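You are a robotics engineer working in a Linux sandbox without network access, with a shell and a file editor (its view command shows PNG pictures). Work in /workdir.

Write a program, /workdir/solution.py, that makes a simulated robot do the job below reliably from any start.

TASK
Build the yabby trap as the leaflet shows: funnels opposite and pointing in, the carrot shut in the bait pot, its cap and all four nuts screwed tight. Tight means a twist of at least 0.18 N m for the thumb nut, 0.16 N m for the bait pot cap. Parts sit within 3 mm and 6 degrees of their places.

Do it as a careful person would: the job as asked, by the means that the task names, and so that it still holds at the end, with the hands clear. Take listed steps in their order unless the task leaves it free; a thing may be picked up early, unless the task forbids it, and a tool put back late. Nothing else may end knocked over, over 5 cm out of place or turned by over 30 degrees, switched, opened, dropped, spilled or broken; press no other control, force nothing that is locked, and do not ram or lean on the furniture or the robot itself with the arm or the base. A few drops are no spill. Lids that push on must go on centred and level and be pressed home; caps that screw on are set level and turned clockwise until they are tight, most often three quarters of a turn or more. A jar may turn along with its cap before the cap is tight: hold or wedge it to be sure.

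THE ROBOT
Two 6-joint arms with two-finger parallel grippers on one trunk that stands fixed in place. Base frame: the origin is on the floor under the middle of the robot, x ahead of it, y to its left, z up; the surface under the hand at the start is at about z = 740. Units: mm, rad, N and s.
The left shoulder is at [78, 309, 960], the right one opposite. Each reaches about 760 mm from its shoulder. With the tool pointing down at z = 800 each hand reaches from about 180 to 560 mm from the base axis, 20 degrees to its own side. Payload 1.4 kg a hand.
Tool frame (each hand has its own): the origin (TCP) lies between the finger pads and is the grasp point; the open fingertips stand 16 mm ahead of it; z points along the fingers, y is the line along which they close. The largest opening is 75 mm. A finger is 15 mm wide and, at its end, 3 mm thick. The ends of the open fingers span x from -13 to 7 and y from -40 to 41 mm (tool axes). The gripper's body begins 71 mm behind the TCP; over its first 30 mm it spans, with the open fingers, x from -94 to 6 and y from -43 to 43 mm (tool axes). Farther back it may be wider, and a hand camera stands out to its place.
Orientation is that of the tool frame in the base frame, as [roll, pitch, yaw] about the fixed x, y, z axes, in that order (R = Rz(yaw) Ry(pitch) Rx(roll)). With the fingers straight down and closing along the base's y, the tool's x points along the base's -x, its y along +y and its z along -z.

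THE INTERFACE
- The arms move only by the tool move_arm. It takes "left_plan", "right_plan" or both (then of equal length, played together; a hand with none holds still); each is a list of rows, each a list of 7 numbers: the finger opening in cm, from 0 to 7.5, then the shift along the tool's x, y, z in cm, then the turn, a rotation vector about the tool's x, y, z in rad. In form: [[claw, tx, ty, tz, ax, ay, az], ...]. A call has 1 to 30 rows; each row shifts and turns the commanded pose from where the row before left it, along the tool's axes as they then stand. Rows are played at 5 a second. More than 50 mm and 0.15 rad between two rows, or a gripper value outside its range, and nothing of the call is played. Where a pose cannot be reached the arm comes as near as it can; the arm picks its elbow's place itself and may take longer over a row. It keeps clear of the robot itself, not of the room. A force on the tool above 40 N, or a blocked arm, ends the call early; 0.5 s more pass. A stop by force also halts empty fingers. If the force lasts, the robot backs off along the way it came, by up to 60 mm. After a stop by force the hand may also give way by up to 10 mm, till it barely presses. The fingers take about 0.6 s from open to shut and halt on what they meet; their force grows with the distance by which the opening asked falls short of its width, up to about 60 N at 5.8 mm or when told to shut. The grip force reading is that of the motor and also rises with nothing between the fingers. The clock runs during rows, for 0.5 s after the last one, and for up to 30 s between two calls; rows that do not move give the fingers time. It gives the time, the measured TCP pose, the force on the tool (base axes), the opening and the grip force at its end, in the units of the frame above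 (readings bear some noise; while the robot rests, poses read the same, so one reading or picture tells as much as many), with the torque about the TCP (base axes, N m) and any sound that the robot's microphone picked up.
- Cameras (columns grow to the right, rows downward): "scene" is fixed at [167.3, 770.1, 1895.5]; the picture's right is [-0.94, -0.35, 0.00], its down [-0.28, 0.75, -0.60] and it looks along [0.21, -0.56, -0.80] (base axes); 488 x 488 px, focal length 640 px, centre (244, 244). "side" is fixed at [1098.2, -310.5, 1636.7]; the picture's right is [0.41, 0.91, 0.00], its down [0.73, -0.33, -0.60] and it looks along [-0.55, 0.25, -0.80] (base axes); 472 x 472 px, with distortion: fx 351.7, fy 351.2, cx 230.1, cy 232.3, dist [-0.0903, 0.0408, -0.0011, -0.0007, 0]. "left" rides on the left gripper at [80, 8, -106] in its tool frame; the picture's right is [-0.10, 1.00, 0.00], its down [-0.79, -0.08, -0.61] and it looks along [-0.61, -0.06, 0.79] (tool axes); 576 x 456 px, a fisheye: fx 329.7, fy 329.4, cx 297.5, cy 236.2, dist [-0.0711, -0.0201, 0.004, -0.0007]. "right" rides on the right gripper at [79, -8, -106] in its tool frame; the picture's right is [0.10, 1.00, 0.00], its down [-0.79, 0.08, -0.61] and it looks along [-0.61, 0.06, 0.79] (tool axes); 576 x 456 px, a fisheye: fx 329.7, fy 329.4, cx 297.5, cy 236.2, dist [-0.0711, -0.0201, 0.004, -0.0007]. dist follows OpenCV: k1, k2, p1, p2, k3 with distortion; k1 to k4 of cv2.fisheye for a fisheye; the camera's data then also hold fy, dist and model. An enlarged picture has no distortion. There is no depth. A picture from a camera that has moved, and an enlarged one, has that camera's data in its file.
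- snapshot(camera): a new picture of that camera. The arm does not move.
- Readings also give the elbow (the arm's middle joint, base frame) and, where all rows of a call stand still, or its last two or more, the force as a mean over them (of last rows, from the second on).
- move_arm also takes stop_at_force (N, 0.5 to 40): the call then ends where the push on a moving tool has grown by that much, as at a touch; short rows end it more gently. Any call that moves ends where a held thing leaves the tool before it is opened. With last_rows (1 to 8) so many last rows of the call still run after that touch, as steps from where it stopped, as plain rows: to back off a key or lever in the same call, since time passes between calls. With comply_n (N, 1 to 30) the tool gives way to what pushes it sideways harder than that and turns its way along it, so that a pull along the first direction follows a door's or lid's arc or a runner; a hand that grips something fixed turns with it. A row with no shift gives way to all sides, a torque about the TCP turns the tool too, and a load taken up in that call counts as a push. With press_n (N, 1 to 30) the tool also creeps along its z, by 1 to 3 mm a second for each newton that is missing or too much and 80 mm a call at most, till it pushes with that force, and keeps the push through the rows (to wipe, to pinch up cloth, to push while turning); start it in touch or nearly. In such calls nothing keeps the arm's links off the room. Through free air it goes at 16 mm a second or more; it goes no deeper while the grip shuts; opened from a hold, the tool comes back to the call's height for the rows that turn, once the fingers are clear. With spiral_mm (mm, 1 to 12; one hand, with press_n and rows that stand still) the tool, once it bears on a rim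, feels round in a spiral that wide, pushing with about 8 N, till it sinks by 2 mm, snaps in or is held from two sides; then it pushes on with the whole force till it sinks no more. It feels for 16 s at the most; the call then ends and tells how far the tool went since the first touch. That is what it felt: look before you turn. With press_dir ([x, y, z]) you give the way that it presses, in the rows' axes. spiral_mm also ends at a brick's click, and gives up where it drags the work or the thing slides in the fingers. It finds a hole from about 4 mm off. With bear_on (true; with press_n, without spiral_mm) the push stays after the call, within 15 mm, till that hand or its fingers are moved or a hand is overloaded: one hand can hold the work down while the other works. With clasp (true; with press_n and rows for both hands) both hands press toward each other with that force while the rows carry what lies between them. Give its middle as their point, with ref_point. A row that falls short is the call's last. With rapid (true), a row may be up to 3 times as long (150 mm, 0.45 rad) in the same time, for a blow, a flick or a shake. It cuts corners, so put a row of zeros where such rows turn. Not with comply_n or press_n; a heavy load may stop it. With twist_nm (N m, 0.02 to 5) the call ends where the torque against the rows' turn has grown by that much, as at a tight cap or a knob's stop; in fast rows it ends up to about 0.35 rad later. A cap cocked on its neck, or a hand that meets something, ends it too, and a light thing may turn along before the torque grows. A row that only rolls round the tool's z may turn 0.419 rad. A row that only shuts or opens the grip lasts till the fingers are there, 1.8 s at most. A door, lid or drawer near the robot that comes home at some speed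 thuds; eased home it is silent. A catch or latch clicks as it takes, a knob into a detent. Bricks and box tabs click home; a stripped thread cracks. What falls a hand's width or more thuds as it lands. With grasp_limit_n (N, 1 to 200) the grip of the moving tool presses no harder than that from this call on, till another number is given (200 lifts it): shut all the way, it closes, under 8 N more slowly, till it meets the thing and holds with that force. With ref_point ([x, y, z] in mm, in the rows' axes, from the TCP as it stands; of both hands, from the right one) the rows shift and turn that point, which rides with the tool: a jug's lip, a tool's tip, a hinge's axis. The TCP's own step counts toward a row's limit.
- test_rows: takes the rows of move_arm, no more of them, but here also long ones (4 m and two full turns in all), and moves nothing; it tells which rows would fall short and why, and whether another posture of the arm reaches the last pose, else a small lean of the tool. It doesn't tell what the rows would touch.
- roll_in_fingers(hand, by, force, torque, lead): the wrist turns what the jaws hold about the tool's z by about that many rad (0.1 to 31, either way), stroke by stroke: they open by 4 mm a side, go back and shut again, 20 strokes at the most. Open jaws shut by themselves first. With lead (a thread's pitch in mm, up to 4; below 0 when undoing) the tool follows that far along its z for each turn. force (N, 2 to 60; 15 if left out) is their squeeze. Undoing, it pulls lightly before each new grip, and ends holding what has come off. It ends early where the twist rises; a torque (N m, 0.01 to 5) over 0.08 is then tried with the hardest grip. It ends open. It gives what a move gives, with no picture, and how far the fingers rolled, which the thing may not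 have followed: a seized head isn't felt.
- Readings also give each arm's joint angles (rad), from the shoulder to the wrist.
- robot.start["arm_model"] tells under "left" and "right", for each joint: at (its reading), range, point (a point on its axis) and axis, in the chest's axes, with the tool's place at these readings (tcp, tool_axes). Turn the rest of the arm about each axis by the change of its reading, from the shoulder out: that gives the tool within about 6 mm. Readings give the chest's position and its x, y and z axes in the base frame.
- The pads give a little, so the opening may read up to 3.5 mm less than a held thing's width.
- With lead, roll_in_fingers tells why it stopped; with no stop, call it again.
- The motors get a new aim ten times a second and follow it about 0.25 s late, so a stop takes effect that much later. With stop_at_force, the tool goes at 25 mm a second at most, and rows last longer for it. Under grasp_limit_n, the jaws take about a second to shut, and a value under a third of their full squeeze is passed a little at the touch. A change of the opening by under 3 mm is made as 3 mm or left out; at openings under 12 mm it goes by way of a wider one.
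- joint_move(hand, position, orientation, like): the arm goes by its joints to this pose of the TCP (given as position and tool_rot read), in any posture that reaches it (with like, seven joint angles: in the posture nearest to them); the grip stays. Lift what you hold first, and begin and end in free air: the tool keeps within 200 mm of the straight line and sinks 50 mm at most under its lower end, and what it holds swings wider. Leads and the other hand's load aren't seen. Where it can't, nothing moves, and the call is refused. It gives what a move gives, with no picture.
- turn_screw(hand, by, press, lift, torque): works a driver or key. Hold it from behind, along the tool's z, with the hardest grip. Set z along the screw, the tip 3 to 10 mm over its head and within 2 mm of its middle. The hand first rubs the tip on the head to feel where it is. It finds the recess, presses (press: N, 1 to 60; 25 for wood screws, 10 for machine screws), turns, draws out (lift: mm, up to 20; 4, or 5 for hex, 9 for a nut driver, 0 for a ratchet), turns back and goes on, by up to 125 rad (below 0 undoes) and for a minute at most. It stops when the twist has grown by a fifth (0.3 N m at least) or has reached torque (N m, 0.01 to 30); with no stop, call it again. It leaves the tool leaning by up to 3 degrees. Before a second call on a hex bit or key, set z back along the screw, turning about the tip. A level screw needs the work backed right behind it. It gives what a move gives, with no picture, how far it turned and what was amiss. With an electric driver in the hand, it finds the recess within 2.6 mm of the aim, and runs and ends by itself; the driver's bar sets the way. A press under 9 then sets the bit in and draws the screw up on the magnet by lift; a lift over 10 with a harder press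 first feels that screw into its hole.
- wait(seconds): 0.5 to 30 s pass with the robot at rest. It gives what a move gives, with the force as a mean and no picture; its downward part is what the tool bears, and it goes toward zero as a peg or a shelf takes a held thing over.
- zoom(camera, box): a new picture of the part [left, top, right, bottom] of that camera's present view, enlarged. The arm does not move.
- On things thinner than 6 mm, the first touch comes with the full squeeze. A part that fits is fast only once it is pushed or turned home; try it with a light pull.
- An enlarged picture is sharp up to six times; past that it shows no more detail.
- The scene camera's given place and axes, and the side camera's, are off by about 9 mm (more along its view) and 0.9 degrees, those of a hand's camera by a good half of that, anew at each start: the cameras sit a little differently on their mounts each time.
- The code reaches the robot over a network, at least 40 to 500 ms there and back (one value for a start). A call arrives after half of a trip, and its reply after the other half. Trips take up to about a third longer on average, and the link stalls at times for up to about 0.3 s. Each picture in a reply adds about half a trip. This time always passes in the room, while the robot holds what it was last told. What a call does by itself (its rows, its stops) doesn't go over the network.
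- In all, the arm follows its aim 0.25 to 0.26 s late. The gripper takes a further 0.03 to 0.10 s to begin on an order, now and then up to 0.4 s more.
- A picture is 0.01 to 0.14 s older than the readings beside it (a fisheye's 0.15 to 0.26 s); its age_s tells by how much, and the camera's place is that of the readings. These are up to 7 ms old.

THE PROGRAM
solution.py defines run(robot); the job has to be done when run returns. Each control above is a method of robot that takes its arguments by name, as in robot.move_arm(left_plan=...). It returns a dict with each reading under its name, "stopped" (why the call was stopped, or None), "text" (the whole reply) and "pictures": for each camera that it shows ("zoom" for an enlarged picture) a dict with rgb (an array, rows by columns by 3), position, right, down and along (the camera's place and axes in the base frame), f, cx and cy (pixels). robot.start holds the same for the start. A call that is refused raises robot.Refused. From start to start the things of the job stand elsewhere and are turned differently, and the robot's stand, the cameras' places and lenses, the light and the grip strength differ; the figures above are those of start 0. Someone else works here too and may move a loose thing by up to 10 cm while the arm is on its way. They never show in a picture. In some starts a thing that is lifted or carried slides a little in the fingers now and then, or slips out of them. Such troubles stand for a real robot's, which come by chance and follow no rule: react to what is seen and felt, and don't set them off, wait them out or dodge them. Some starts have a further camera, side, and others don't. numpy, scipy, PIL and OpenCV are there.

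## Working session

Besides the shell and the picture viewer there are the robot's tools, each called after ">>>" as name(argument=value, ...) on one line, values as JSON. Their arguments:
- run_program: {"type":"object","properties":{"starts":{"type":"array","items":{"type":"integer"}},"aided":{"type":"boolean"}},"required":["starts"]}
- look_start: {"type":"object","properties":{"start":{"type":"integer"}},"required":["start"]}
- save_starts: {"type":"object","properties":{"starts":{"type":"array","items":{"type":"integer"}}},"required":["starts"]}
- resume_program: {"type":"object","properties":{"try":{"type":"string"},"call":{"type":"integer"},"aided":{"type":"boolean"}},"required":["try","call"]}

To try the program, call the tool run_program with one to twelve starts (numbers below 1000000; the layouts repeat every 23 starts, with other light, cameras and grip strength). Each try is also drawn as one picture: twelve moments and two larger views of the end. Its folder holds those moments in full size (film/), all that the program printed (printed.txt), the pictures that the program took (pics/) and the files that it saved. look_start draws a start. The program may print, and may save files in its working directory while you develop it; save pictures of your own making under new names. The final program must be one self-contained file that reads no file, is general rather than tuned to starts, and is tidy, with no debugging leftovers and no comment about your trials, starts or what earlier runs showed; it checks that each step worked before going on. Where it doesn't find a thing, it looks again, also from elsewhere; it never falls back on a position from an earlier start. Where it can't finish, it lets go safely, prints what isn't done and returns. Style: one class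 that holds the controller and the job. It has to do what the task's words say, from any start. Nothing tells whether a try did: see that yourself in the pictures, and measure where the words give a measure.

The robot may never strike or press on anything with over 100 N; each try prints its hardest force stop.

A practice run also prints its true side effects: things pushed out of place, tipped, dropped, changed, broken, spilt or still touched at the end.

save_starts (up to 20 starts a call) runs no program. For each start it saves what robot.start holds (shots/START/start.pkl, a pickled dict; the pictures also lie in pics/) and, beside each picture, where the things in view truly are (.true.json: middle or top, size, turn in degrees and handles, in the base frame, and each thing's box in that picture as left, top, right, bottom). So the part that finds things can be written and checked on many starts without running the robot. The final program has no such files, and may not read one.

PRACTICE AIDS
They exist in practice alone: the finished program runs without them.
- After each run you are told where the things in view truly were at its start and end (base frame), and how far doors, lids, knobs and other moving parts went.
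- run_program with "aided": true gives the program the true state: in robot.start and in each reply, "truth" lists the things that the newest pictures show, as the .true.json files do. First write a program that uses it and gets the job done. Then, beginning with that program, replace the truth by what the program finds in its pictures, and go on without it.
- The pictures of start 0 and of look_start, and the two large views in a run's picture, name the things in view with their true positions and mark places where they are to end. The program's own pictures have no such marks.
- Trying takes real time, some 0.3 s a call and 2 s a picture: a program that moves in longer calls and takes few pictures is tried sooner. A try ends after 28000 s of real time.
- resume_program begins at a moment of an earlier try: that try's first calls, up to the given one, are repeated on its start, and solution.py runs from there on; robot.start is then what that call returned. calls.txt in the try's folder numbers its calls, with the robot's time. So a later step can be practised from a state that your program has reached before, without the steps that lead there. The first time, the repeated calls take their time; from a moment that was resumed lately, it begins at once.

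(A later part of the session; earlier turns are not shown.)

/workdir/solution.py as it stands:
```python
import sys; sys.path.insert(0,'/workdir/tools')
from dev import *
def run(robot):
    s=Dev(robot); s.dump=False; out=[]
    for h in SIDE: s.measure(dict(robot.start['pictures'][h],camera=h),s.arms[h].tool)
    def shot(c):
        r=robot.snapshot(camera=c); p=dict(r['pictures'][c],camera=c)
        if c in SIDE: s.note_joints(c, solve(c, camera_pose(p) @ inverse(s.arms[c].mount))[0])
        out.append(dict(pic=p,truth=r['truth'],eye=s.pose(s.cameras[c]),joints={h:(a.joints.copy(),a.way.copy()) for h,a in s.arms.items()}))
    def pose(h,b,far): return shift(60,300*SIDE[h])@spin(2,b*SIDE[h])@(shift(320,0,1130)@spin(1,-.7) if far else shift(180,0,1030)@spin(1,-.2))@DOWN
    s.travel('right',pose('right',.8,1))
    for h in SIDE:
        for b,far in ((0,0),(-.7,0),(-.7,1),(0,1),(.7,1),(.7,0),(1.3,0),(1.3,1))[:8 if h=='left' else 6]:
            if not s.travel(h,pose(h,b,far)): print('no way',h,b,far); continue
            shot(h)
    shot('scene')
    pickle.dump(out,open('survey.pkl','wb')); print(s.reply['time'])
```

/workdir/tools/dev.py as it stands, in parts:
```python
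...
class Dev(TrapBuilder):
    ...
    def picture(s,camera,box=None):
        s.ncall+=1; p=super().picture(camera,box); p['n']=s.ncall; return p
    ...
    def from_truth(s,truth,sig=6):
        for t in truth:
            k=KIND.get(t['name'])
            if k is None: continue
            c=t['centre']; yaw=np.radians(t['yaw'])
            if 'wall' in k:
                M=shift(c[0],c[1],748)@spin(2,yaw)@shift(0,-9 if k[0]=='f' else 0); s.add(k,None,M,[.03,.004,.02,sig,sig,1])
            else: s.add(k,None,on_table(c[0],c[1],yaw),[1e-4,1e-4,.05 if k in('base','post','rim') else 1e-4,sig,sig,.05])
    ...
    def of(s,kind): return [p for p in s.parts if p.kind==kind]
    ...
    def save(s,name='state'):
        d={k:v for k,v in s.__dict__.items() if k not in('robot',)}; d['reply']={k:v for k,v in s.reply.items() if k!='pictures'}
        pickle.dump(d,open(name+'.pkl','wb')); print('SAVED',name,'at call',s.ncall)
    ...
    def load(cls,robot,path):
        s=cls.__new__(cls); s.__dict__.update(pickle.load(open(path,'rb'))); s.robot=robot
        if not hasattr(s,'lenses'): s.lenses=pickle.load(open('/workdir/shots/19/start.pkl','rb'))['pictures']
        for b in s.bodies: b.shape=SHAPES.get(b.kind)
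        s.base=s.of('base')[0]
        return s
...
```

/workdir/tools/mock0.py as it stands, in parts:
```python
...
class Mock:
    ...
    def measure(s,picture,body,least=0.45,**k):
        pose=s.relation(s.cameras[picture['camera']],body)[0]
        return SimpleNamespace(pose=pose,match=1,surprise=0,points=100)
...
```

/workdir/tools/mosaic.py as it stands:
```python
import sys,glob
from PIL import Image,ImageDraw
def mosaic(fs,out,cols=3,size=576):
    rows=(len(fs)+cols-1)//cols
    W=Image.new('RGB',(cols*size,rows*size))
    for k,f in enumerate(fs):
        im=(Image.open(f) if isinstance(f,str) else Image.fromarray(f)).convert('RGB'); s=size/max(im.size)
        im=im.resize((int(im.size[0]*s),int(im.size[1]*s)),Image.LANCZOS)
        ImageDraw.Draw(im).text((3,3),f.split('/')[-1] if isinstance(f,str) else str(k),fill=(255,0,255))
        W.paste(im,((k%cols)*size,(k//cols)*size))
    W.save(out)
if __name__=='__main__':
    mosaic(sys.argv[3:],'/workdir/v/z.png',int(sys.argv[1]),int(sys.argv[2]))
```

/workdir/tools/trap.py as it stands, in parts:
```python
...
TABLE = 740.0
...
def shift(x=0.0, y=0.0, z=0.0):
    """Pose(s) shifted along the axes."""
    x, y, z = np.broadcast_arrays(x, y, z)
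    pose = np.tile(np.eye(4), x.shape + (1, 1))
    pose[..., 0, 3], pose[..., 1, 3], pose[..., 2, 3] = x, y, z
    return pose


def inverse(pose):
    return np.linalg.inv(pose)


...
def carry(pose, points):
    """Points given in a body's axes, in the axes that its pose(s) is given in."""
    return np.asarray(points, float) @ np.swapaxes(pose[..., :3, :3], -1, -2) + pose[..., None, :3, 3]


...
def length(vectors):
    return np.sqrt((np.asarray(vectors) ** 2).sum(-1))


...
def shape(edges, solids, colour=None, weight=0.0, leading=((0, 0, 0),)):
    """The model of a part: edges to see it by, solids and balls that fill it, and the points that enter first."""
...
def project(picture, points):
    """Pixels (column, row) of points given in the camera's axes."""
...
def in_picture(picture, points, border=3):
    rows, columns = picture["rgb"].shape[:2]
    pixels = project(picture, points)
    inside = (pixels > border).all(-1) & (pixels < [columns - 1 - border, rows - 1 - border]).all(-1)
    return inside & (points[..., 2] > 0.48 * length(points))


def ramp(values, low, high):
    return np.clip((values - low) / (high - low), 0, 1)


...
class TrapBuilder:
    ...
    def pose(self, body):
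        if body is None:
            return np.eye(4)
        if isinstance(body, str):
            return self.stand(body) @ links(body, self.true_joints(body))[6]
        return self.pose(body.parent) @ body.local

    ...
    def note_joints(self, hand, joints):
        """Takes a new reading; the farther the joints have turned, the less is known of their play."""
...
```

View /workdir/v/z.png

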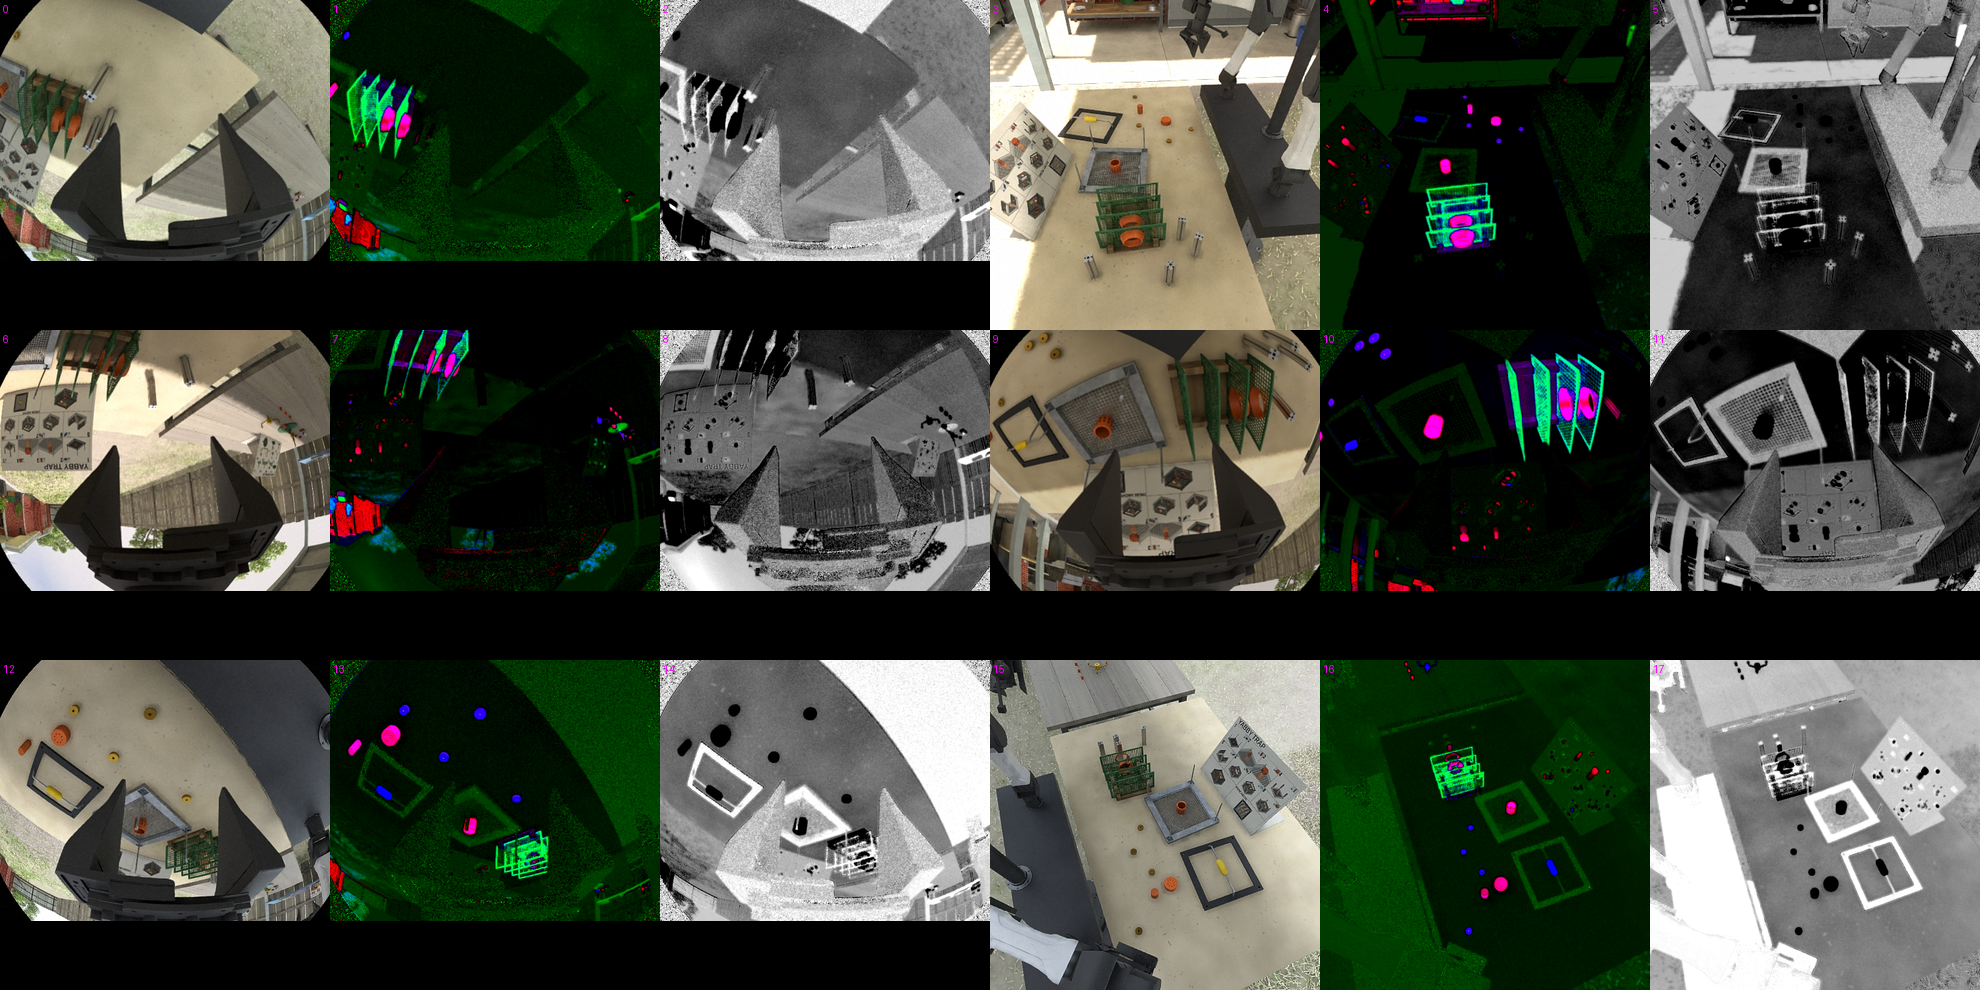

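```bash
cd /workdir; cat > tools/g1.py <<'E'
from dev import *
import glob
from mosaic import mosaic
CELL=3.0
CELLS=np.stack(np.meshgrid(np.arange(-150,1000,CELL),np.arange(-800,850,CELL),0.0,indexing='ij'),-1)[:,:,0].astype(np.float32)
def top_view(picture,eye,height):
    points=carry(inverse(eye)@shift(z=TABLE+height),CELLS)
    pixels=project(picture,points).astype(np.float32)
    return cv2.remap(np.ascontiguousarray(picture['rgb']),pixels[...,0],pixels[...,1],cv2.INTER_LINEAR),in_picture(picture,points)
def disc(d): 
    n=int(d/CELL)//2*2+1; return cv2.getStructuringElement(cv2.MORPH_ELLIPSE,(n,n))
def post_score(rgb):
    r,g,b=np.moveaxis(rgb.astype(np.float32)+6,-1,0)
    blue=cv2.GaussianBlur((b-r)/(b+r),(0,0),1.2)
    hat=cv2.morphologyEx(blue,cv2.MORPH_TOPHAT,disc(39))
    bright=cv2.GaussianBlur(b,(0,0),1.5); 
    return cv2.GaussianBlur(hat,(0,0),1.5)*ramp(bright/cv2.blur(b,(15,15)),0.8,1.05)*ramp(bright,50,90)
if __name__=='__main__':
  ims=[]
  for f in sorted(glob.glob('/workdir/runs/02[89]_start*/survey.pkl')):
    d=pickle.load(open(f,'rb')); res={}
    for k,e in enumerate(d):
        if k not in (0,3,4,5,14): continue
        rgb,ok=top_view(e['pic'],e['eye'],112)
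        sc=post_score(rgb)*cv2.erode(ok.astype(np.uint8),disc(15))
        pk=np.argwhere((sc==cv2.dilate(sc,disc(30)))&(sc>0.015)); pk=pk[np.argsort(-sc[tuple(pk.T)])]
        P=CELLS[tuple(pk.T)]+[0,0,852]; px=project(e['pic'],carry(inverse(e['eye']),P))
        for t in e['truth']:
            if t['name']=='corner post':
                r='  -     '
                if 'box' in t:
                    b=t['box']; i=np.flatnonzero((px[:,0]>b[0])&(px[:,0]<b[2])&(px[:,1]>b[1])&(px[:,1]<b[3]))
                    r='%2d %.3f'%(i[0],sc[tuple(pk[i[0]])]) if len(i) else '  miss  '
                res.setdefault(tuple(t['centre'][:2]),[]).append(r)
        if f.split('start')[1].split('/')[0] in sys.argv[1:]: ims+=[rgb*ok[...,None],np.uint8(np.dstack([ramp(sc,0,.1)*255]*3))]
    for p,r in res.items(): print(f.split('/')[3][9:],p,' | '.join(r))
  if ims: mosaic(ims,'/workdir/v/z.png',4,480)
E
python3 tools/g1.py 9
```

```text
0 (363.0, 331.0)   -      |   -      |   -      |   -      |   -     
0 (613.0, 405.0)   -      |   -      |   -      |   -      |   -     
0 (481.0, 392.0)   -      |   -      |   -      |   -      |   -     
0 (535.0, 365.0)   -      |   -      |   -      |   -      |   -     
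1 (348.0, 592.0)   -      |   -      |   -      |   -      |   -     
1 (309.0, 486.0)   -      |   -      |   -      |   -      |   -     
1 (482.0, 614.0)   -      |   -      |   -      |   -      |   -     
1 (510.0, 537.0)   -      |   -      |   -      |   -      |   -     
10 (413.0, 367.0)   -      |   -      |   -      |   -      |   -     
10 (397.0, 314.0)   -      |   -      |   -      |   -      |   -     
10 (485.0, 381.0)   -      |   -      |   -      |   -      |   -     
10 (595.0, 385.0)   -      |   -      |   -      |   -      |   -     
11 (407.0, 534.0)   -      |   -      |   -      |   -      |   -     
11 (488.0, 553.0)   -      |   -      |   -      |   -      |   -     
11 (636.0, 560.0)   -      |   -      |   -      |   -      |   -     
11 (486.0, 501.0)   -      |   -      |   -      |   -      |   -     
2 (351.0, 443.0)   -      |   -      |   -      |   -      |   -     
2 (391.0, 382.0)   -      |   -      |   -      |   -      |   -     
2 (443.0, 519.0)   -      |   -      |   -      |   -      |   -     
2 (661.0, 483.0)   -      |   -      |   -      |   -      |   -     
3 (316.0, 569.0)   -      |   -      |   -      |   -      |   -     
3 (360.0, 636.0)   -      |   -      |   -      |   -      |   -     
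3 (549.0, 694.0)   -      |   -      |   -      |   -      |   -     
3 (365.0, 535.0)   -      |   -      |   -      |   -      |   -     
4 (521.0, 467.0)   -      |   -      |   -      |   -      |   -     
4 (418.0, 389.0)   -      |   -      |   -      |   -      |   -     
4 (670.0, 317.0)   -      |   -      |   -      |   -      |   -     
4 (479.0, 369.0)   -      |   -      |   -      |   -      |   -     
5 (605.0, 546.0)   -      |   -      |   -      |   -      |   -     
5 (452.0, 489.0)   -      |   -      |   -      |   -      |   -     
5 (675.0, 458.0)   -      |   -      |   -      |   -      |   -     
5 (665.0, 374.0)   -      |   -      |   -      |   -      |   -     
6 (438.0, 491.0)   -      |   -      |   -      |   -      |   -     
6 (422.0, 372.0)   -      |   -      |   -      |   -      |   -     
6 (485.0, 441.0)   -      |   -      |   -      |   -      |   -     
6 (414.0, 280.0)   -      |   -      |   -      |   -      |   -     
7 (593.0, 548.0)   -      |   -      |   -      |   -      |   -     
7 (398.0, 469.0)   -      |   -      |   -      |   -      |   -     
7 (463.0, 466.0)   -      |   -      |   -      |   -      |   -     
7 (528.0, 506.0)   -      |   -      |   -      |   -      |   -     
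8 (354.0, 558.0)   -      |   -      |   -      |   -      |   -     
8 (416.0, 526.0)   -      |   -      |   -      |   -      |   -     
8 (663.0, 607.0)   -      |   -      |   -      |   -      |   -     
8 (573.0, 527.0)   -      |   -      |   -      |   -      |   -     
9 (473.0, 721.0)   -      |   -      |   -      |   -      |   -     
9 (308.0, 600.0)   -      |   -      |   -      |   -      |   -     
9 (619.0, 690.0)   -      |   -      |   -      |   -      |   -     
9 (355.0, 481.0)   -      |   -      |   -      |   -      |   -     
19 (362.0, 451.0)   -      |   -      |   -      |   -      |   -     
19 (420.0, 386.0)   -      |   -      |   -      |   -      |   -     
19 (465.0, 511.0)   -      |   -      |   -      |   -      |   -     
19 (354.0, 334.0)   -      |   -      |   -      |   -      |   -     
22 (-20.0, 568.0)   -      |   -      |   -      |   -      |   -     
22 (40.0, 547.0)   -      |   -      |   -      |   -      |   -     
22 (-25.0, 627.0)   -      |   -      |   -      |   -      |   -     
22 (94.0, 700.0)   -      |   -      |   -      |   -      |   -     
```

View /workdir/v/z.png

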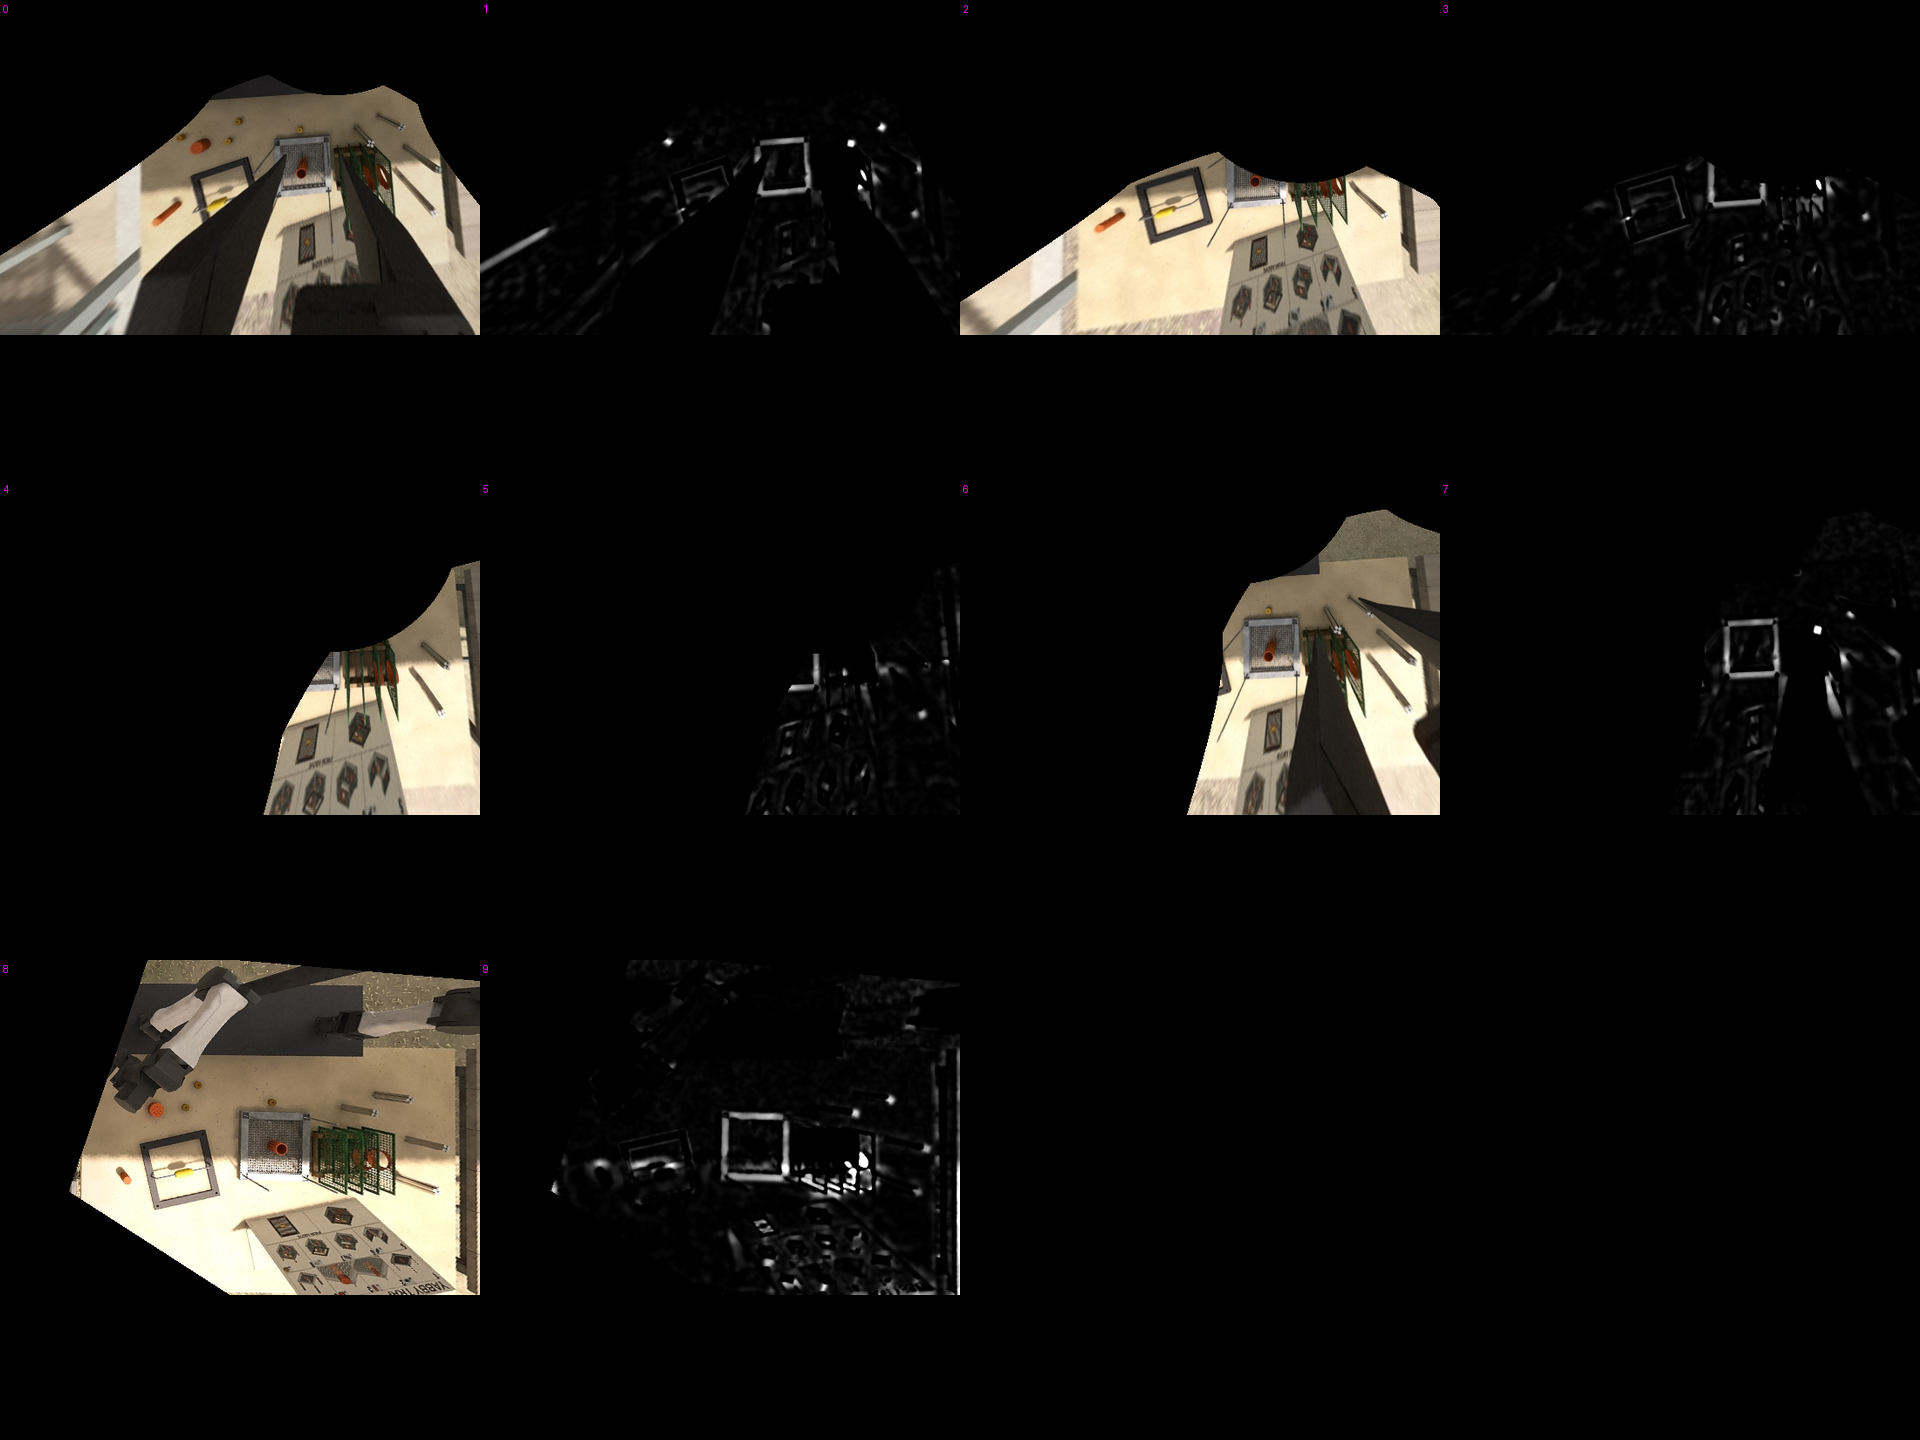

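```bash
cd /workdir; cat > tools/g2.py <<'E'
from mock0 import *
import glob
Dev.dump=False; Dev.quiet=True
for f in sorted(glob.glob('/workdir/runs/02[89]_start*/survey.pkl')):
    n=int(f.split('start')[1].split('/')[0]); d=pickle.load(open(f,'rb')); R=Mock(n); s=Dev(R)
    for h in SIDE: s.measure(dict(R.start['pictures'][h],camera=h),s.arms[h].tool)
    s.from_truth(d[0]['truth'],0.7); base=s.of('base')[0]; ms=[]
    def setj(e):
        for h,(q,w) in e['joints'].items(): s.note_joints(h,q); s.arms[h].way=w
    for k in (0,9,14,1,10,8,5,3,2):
        e=d[k]; setj(e); fit=s.measure(e['pic'],base,.5); ms.append('%.2f'%fit.match if fit else ' -- ')
    for e in d:
        setj(e); e['eye']=s.pose(s.cameras[e['pic']['camera']]); e['pic'].pop('features',None)
    pickle.dump(d,open('/workdir/v/survey%d.pkl'%n,'wb')); print(n,*ms)
E
time python3 tools/g2.py
cat > tools/g3.py <<'E'
from g1 import *
def upright(picture,eye,P):
    across=np.cross(P-eye[:3,3],[0,0,1]); across/=length(across)[:,None]
    pts=P[:,None,None]+across[:,None,None]*np.arange(-18,19,1.5)[:,None]-np.arange(20,105,6)[:,None,None]*np.array([0,0,1])
    px=project(picture,carry(inverse(eye),pts.reshape(len(P),-1,3))).astype(np.float32)
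    v=np.log(cv2.remap(picture['rgb'].mean(2).astype(np.float32),px[...,0],px[...,1],cv2.INTER_LINEAR)+10).reshape(pts.shape[:3])
    v=np.diff(v,axis=2); m=np.median(v,1)
    return m.std(1)/(np.abs(v-m[:,None]).mean((1,2))+0.03)
for f in sorted(glob.glob('/workdir/v/survey*.pkl')):
    d=pickle.load(open(f,'rb')); res={}; fp=[]
    T=[t for t in d[0]['truth']]
    for k,e in enumerate(d):
        if k not in (0,3,4,5,14): continue
        rgb,ok=top_view(e['pic'],e['eye'],112)
        sc=post_score(rgb)*cv2.erode(ok.astype(np.uint8),disc(15))
        pk=np.argwhere((sc==cv2.dilate(sc,disc(24)))&(sc>0.008))
        P=CELLS[tuple(pk.T)]+[0,0,852]; S=np.minimum(sc[tuple(pk.T)],.06)**.5*upright(e['pic'],e['eye'],P)
        o=np.argsort(-S); P=P[o]; S=S[o]; true=np.zeros(len(P),bool)
        for t in T:
            if t['name']=='corner post':
                dd=length(P[:,:2]-t['centre'][:2]); i=np.flatnonzero(dd<18); true|=dd<18
                res.setdefault(tuple(t['centre'][:2]),[]).append('%2d %.2f %2d'%(i[0],S[i[0]],dd[i[0]]) if len(i) else '    -     ')
        fp.append('fp %2d %.2f'%((S[~true]>.15).sum(),S[~true].max()))
    for p,r in res.items(): print(f[17:-4].ljust(2),'%4d %4d'%p,' | '.join(r))
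    print('            ',' | '.join(fp))
E
python3 tools/g3.py
```

```text
0 0.77 0.74 0.91 0.83 0.82 0.85 0.81 0.86 0.85
1 0.85 0.76 0.91 0.77 0.74 0.78 0.79 0.75 0.79
10 0.79 0.87 0.87 0.76 0.86 0.91 0.71 0.78 0.78
11 0.82 0.80 0.85 0.82 0.84 0.75 0.80 0.85 0.87
2 0.85 0.76 0.91 0.86 0.84 0.80 0.80 0.84 0.74
3 0.84 0.81 0.90 0.86 0.79 0.81 0.83 0.84 0.80
4 0.85 0.79 0.84 0.87 0.84 0.85 0.80 0.84 0.86
5 0.86 0.74 0.86 0.83 0.83 0.72 0.83 0.87 0.90
6 0.86 0.72 0.83 0.81 0.73 0.73 0.83 0.80 0.87
7 0.81 0.86 0.92 0.85 0.90 0.85 0.84 0.86 0.91
8 0.80 0.80 0.91 0.86 0.87 0.83 0.83 0.84 0.91
9 0.88 0.82 0.85 0.87 0.84 0.87 0.87 0.87 0.90
19 0.87 0.78 0.89 0.81 0.87 0.80 0.91  --  0.87
22 0.87 0.61 0.88 0.91 0.84 0.75 0.83 0.86  -- 
0   363  331  0 0.61  3 |     -      |     -      |  0 0.63  3 |  0 0.60  8
0   613  405 13 0.12  8 |  0 0.53  4 |  0 0.70  1 |     -      |  4 0.31  5
0   481  392     -      | 128 0.00  2 |  1 0.44  2 |  2 0.33 10 |  2 0.45  4
0   535  365  1 0.57  2 |  1 0.50  2 |  2 0.19  2 |  1 0.56  1 |  1 0.55  2
             fp  9 0.28 | fp 11 0.28 | fp  4 0.19 | fp  5 0.19 | fp 18 0.33
1   348  592  1 0.57  4 |     -      | 40 0.00  9 |  0 0.59  4 |  1 0.37  3
1   309  486  0 0.61  5 |     -      |     -      |  1 0.59  3 |  2 0.34  3
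1   482  614  3 0.31  4 | 81 0.00  4 |  0 0.58  4 |  2 0.38  4 |  0 0.40  4
1   510  537  2 0.38  3 | 37 0.02  3 |  1 0.48  3 |  3 0.26  3 |  7 0.20  3
             fp  3 0.19 | fp  4 0.17 | fp  1 0.15 | fp  0 0.15 | fp 12 0.28
10  413  367  0 0.54  3 |     -      |     -      |  0 0.46  2 | 18 0.21  3
10  397  314  1 0.45  4 |     -      |     -      |  1 0.44 10 |  9 0.28  1
10  485  381  6 0.16  2 | 71 0.00  5 |  1 0.31  5 |  2 0.33  5 | 11 0.25  1
10  595  385  2 0.31  4 |  0 0.66  4 |  0 0.47  5 |  4 0.24  5 | 10 0.27  1
             fp  4 0.29 | fp  2 0.16 | fp  0 0.15 | fp  1 0.26 | fp 22 0.47
11  407  534  0 0.59  1 |     -      | 71 0.00  1 |  0 0.53  2 |  8 0.22  8
11  488  553  1 0.54  3 |  1 0.36  3 |  2 0.48  3 |  3 0.21  1 | 16 0.16  7
11  636  560     -      |  0 0.58  2 |  0 0.52  2 |  2 0.23  3 |  0 0.35  6
11  486  501  2 0.40  1 | 138 0.00  1 |  1 0.51  1 |  1 0.39  2 | 13 0.18  1
             fp  2 0.18 | fp  2 0.21 | fp  3 0.23 | fp  1 0.19 | fp 13 0.32
19  362  451  0 0.63  1 |     -      |     -      |  3 0.54  1 |  5 0.32  3
19  420  386  3 0.48  7 |     -      |     -      |  0 0.59  1 |  4 0.32  1
19  465  511  2 0.51  3 | 95 0.00  9 |  0 0.35  4 |  2 0.54  3 |  0 0.42  4
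19  354  334  1 0.57  0 |     -      |     -      |  1 0.55  0 |  1 0.39  3
             fp  6 0.35 | fp  2 0.22 | fp  1 0.15 | fp  1 0.25 | fp  8 0.36
2   351  443  0 0.84  3 |     -      |     -      |  0 0.81  6 |  2 0.44  5
2   391  382  2 0.59  2 |     -      |     -      |  2 0.52  5 |  3 0.41  6
2   443  519  1 0.65  4 |     -      | 41 0.00  7 |  1 0.54  7 |  0 0.55  8
2   661  483     -      |  0 0.37  5 |  0 0.39  8 |     -      |  1 0.45  4
             fp 13 0.41 | fp  7 0.28 | fp  3 0.20 | fp  5 0.22 | fp 17 0.26
22  -20  568     -      |     -      |     -      |  3 0.35  9 |  2 0.55  1
22   40  547     -      |     -      |     -      |  2 0.50  7 |  3 0.45  1
22  -25  627     -      |     -      |     -      |  0 0.59 10 |  0 0.63  2
22   94  700     -      |     -      |     -      |  1 0.56  5 |  1 0.61  3
             fp  8 0.32 | fp  0 0.13 | fp  2 0.18 | fp  8 0.24 | fp  9 0.38
3   316  569  0 0.70  2 |     -      |     -      |  0 0.64  2 |  3 0.37  1
3   360  636  5 0.22  1 |     -      |  1 0.39  1 |  9 0.18  2 |  7 0.30  2
3   549  694  2 0.52  3 |  0 0.54  3 |  0 0.45  0 |  1 0.41  4 |  4 0.36  3
3   365  535  1 0.54  1 |     -      |     -      |  2 0.37  1 |  5 0.34  3
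             fp  6 0.31 | fp  4 0.34 | fp  2 0.32 | fp  6 0.37 | fp 14 0.87
4   521  467  2 0.42  8 | 104 0.00  1 |  0 0.71  4 |     -      |  2 0.68 11
4   418  389  0 0.77  1 |     -      |     -      |  0 0.66  2 |  0 0.80  5
4   670  317  3 0.36  5 |  0 0.64  1 |  1 0.37  6 |  2 0.35  4 |  1 0.77  5
4   479  369  1 0.52  1 |     -      | 23 0.00  4 |  1 0.42  1 |  4 0.34  4
             fp  9 0.35 | fp  5 0.27 | fp  0 0.14 | fp  2 0.25 | fp 17 0.40
5   605  546     -      |  0 0.65  1 |  2 0.38  1 |  2 0.31  2 |  0 0.38  7
5   452  489  0 0.62  1 |     -      |  0 0.46  4 |  0 0.49  1 |  7 0.22  8
5   675  458     -      |  1 0.45  1 |  1 0.43  1 |     -      |  6 0.23  7
5   665  374  2 0.24  1 |  2 0.42  1 |  3 0.32  2 |  1 0.40  1 | 13 0.19  4
             fp 11 0.32 | fp  6 0.24 | fp  4 0.19 | fp  3 0.22 | fp 14 0.26
6   438  491  0 0.75  3 |     -      |  1 0.46  3 |  0 0.58  3 |  3 0.44  3
6   422  372  1 0.59  2 |     -      | 50 0.00  7 |  2 0.46  2 |  1 0.61  2
6   485  441  2 0.48  7 | 97 0.00  2 |  0 0.68  2 |     -      |  2 0.47  2
6   414  280  3 0.47  3 |     -      |     -      |  1 0.54  3 |  0 0.75  4
             fp  6 0.27 | fp  3 0.28 | fp  4 0.17 | fp  6 0.25 | fp  9 0.35
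7   593  548     -      |  4 0.20  5 |  1 0.22  1 |     -      | 23 0.18  4
7   398  469  0 0.59  3 |     -      |     -      |  0 0.48  1 | 18 0.20  3
7   463  466  7 0.17 10 | 119 0.00  3 | 72 0.00  3 |     -      |  4 0.32  3
7   528  506     -      |  1 0.35  3 |  0 0.48  2 |     -      | 15 0.23  3
             fp  9 0.26 | fp  7 0.37 | fp  5 0.19 | fp  8 0.21 | fp 29 0.37
8   354  558  0 0.66  4 |     -      |     -      |  1 0.55  1 |  0 0.42  5
8   416  526  1 0.65  3 |     -      |     -      |  0 0.61  1 |  3 0.36  2
8   663  607  4 0.23  4 |  1 0.30  0 |  1 0.32  3 | 17 0.10  9 |  1 0.39  4
8   573  527  3 0.24  5 |  3 0.18  2 |  0 0.57  3 |  2 0.30  1 | 17 0.20  1
             fp 12 0.25 | fp  6 0.35 | fp  4 0.19 | fp  3 0.28 | fp 18 0.37
9   473  721  3 0.40  7 | 12 0.12 11 |  4 0.24  9 |     -      |  6 0.33  3
9   308  600  1 0.66  2 |     -      |     -      |  1 0.45  5 |  2 0.34  5
9   619  690  2 0.59  4 |  0 0.56  1 |  0 0.50  1 |  6 0.29  6 |  0 0.99  2
9   355  481  0 0.76  1 |     -      |     -      |  0 0.91  1 |  8 0.29  5
             fp 15 0.36 | fp 10 0.41 | fp  6 0.38 | fp 11 0.39 | fp 24 0.44
real	0m35.107s
user	0m36.876s
sys	0m1.619s
```

```bash
cd /workdir; cat > tools/g4.py <<'E'
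from g1 import *
def table_cells(picture,eye,inside):
    rgb,seen=top_view(picture,eye,0)
    logs=np.log(rgb.astype(np.float32)+6); tint=cv2.blur(logs[...,:2]-logs[...,1:],(3,3))
    if (seen&inside).sum()<2000: return np.zeros(seen.shape,np.uint8)
    usual=np.median(tint[seen&inside],axis=0)
    grain=cv2.blur(np.abs(logs[...,1]-cv2.medianBlur(logs[...,1],5)),(5,5))
    plain=seen&(length(tint-usual)<0.07)&(grain<2.2*np.median(grain[seen&inside])+.003)
    labels=cv2.connectedComponents(cv2.morphologyEx(plain.astype(np.uint8),cv2.MORPH_OPEN,disc(24)))[1]
    return (np.isin(labels,labels[inside])&(labels>0)).astype(np.uint8)
ims=[]
for f in sorted(glob.glob('/workdir/v/survey*.pkl')):
    d=pickle.load(open(f,'rb'))
    P=np.array([t['centre'][:2] for t in d[0]['truth']]); cells=((P-CELLS[0,0,:2])/CELL).astype(np.int32)[:,::-1]
    inside=cv2.fillConvexPoly(np.zeros(CELLS.shape[:2],np.uint8),cv2.convexHull(cells),1)>0
    votes=sum(table_cells(d[k]['pic'],d[k]['eye'],inside) for k in (0,1,5,8,9,13,14))
    rgb,ok=top_view(d[14]['pic'],d[14]['eye'],0)
    im=(rgb*ok[...,None]*.6).astype(np.uint8); im[...,2]=np.minimum(votes,2)*120
    for th,col in ((1,(255,0,0)),(2,(0,255,0))):
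        hull=cv2.convexHull(cv2.findNonZero(((votes>=th)|inside).astype(np.uint8))); cv2.polylines(im,[hull],True,col,2)
    m=cv2.fillConvexPoly(np.zeros(CELLS.shape[:2],np.uint8),hull,1); print(f[17:-4],[int(CELLS[m[:,int((y+800)/3)].argmax(),0,0]) for y in (-300,0,300)],end='; ')
    ims.append(im[:,::-1][::-1].copy())
mosaic(ims,'/workdir/v/z.png',4,450)
from PIL import Image; im=Image.open('/workdir/v/z.png'); a=np.array(im); Image.fromarray(np.vstack([a[i*450:i*450+316] for i in range(4)])).save('/workdir/v/z.png')
E
python3 tools/g4.py
```

```text
0 [171, 165, 162]; 1 [135, 132, 129]; 10 [126, 87, 48]; 11 [144, 102, 60]; 19 [126, 114, 105]; 2 [174, 177, 177]; 22 [462, 189, 75]; 3 [150, 108, 66]; 4 [177, 177, 183]; 5 [162, 147, 135]; 6 [171, 171, 168]; 7 [144, 111, 75]; 8 [153, 129, 105]; 9 [159, 132, 105]; 
```

View /workdir/v/z.png

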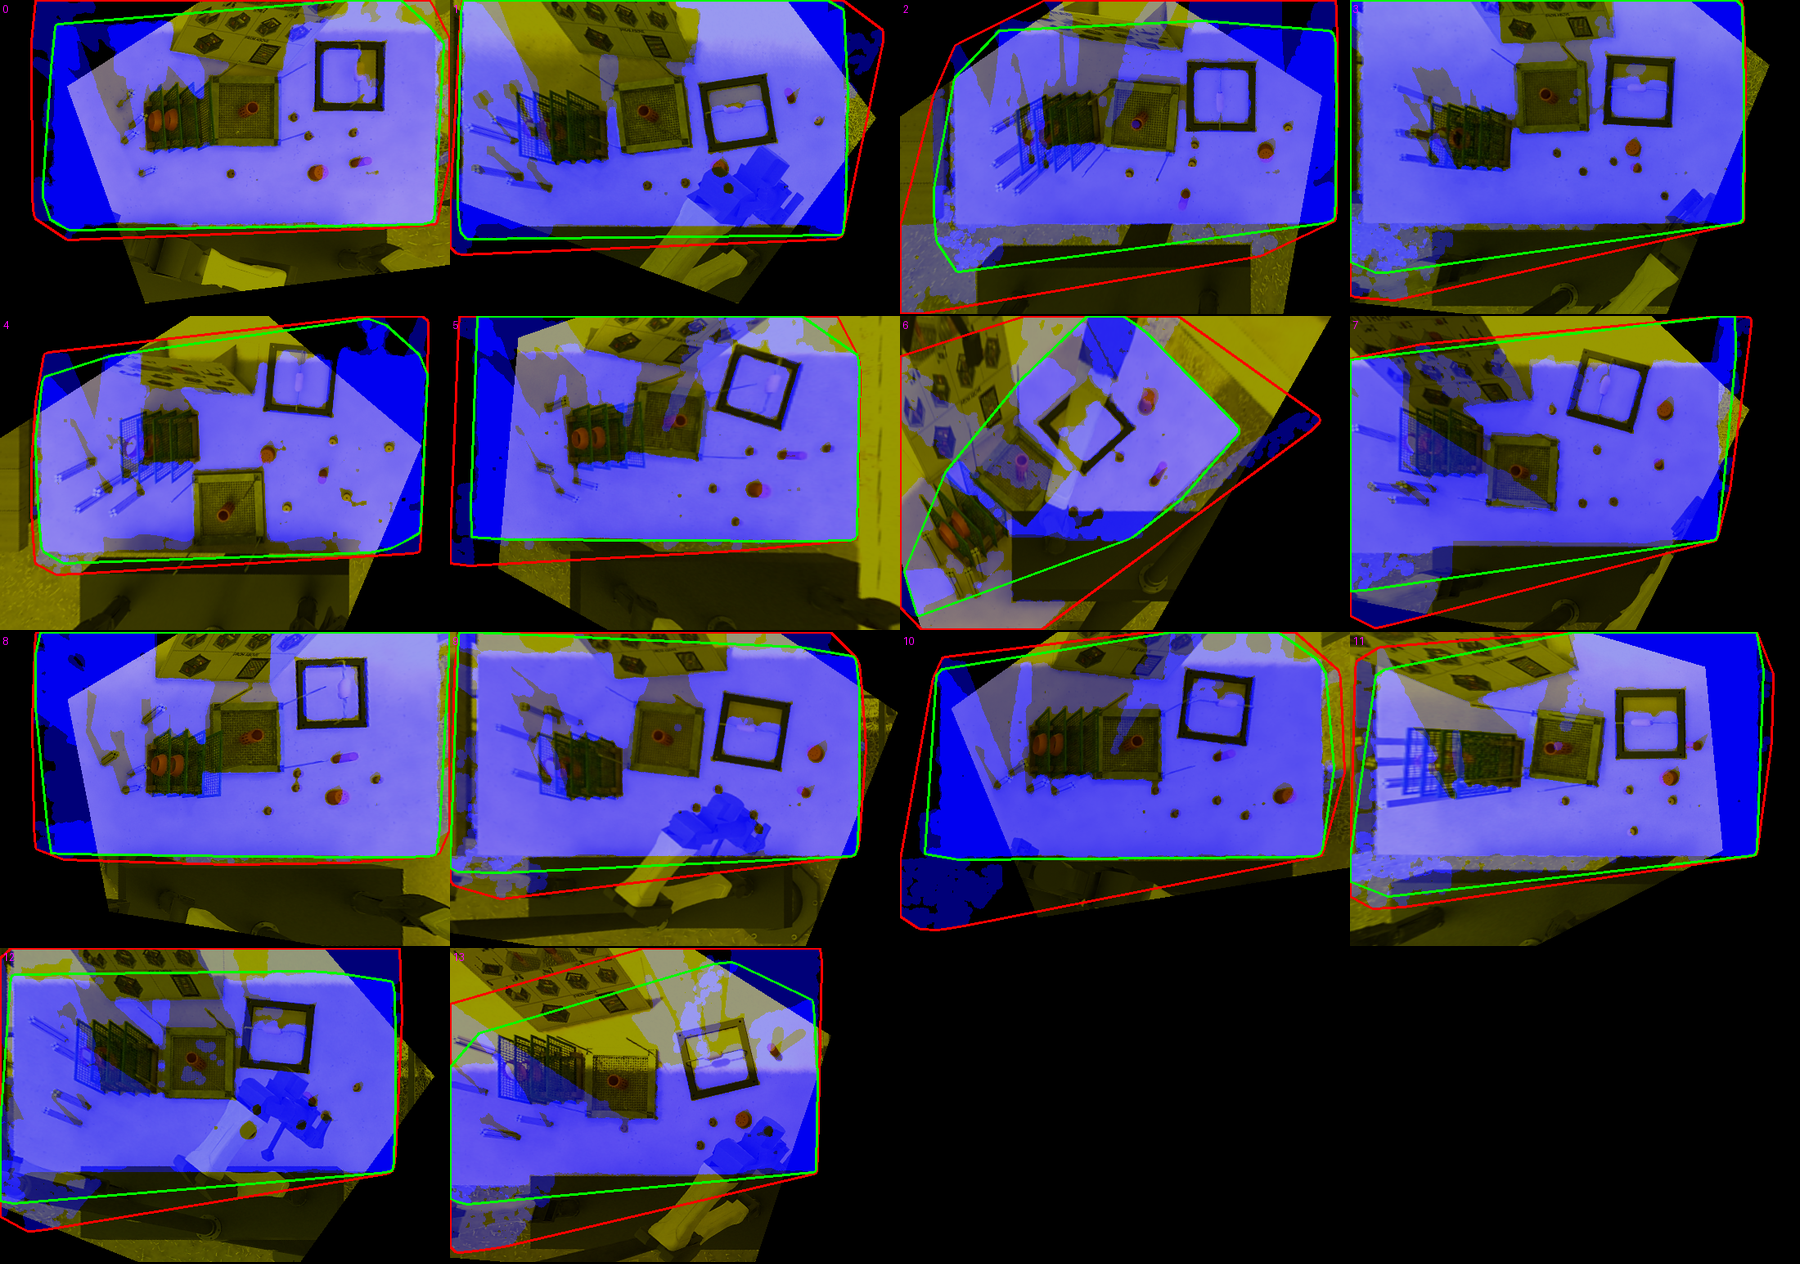

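```bash
cd /workdir; python3 - <<'E'
s=open('tools/g4.py').read()
a=s.index('    grain=cv2'); b=s.index('    labels=')
s=s[:a]+'''    step=cv2.morphologyEx(cv2.medianBlur(logs[...,1],3),cv2.MORPH_GRADIENT,disc(15))
    plain=seen&(length(tint-usual)<0.06)&(step<np.median(step[seen&inside])+.07)
'''+s[b:]
open('tools/g4.py','w').write(s)
E
python3 tools/g4.py
```

```text
0 [183, 180, 177]; 1 [141, 141, 144]; 10 [186, 183, 180]; 11 [183, 180, 180]; 19 [129, 129, 126]; 2 [183, 183, 189]; 22 [483, 183, 75]; 3 [174, 162, 150]; 4 [183, 183, 186]; 5 [183, 180, 180]; 6 [186, 183, 183]; 7 [183, 180, 177]; 8 [183, 180, 183]; 9 [171, 159, 147]; 
```

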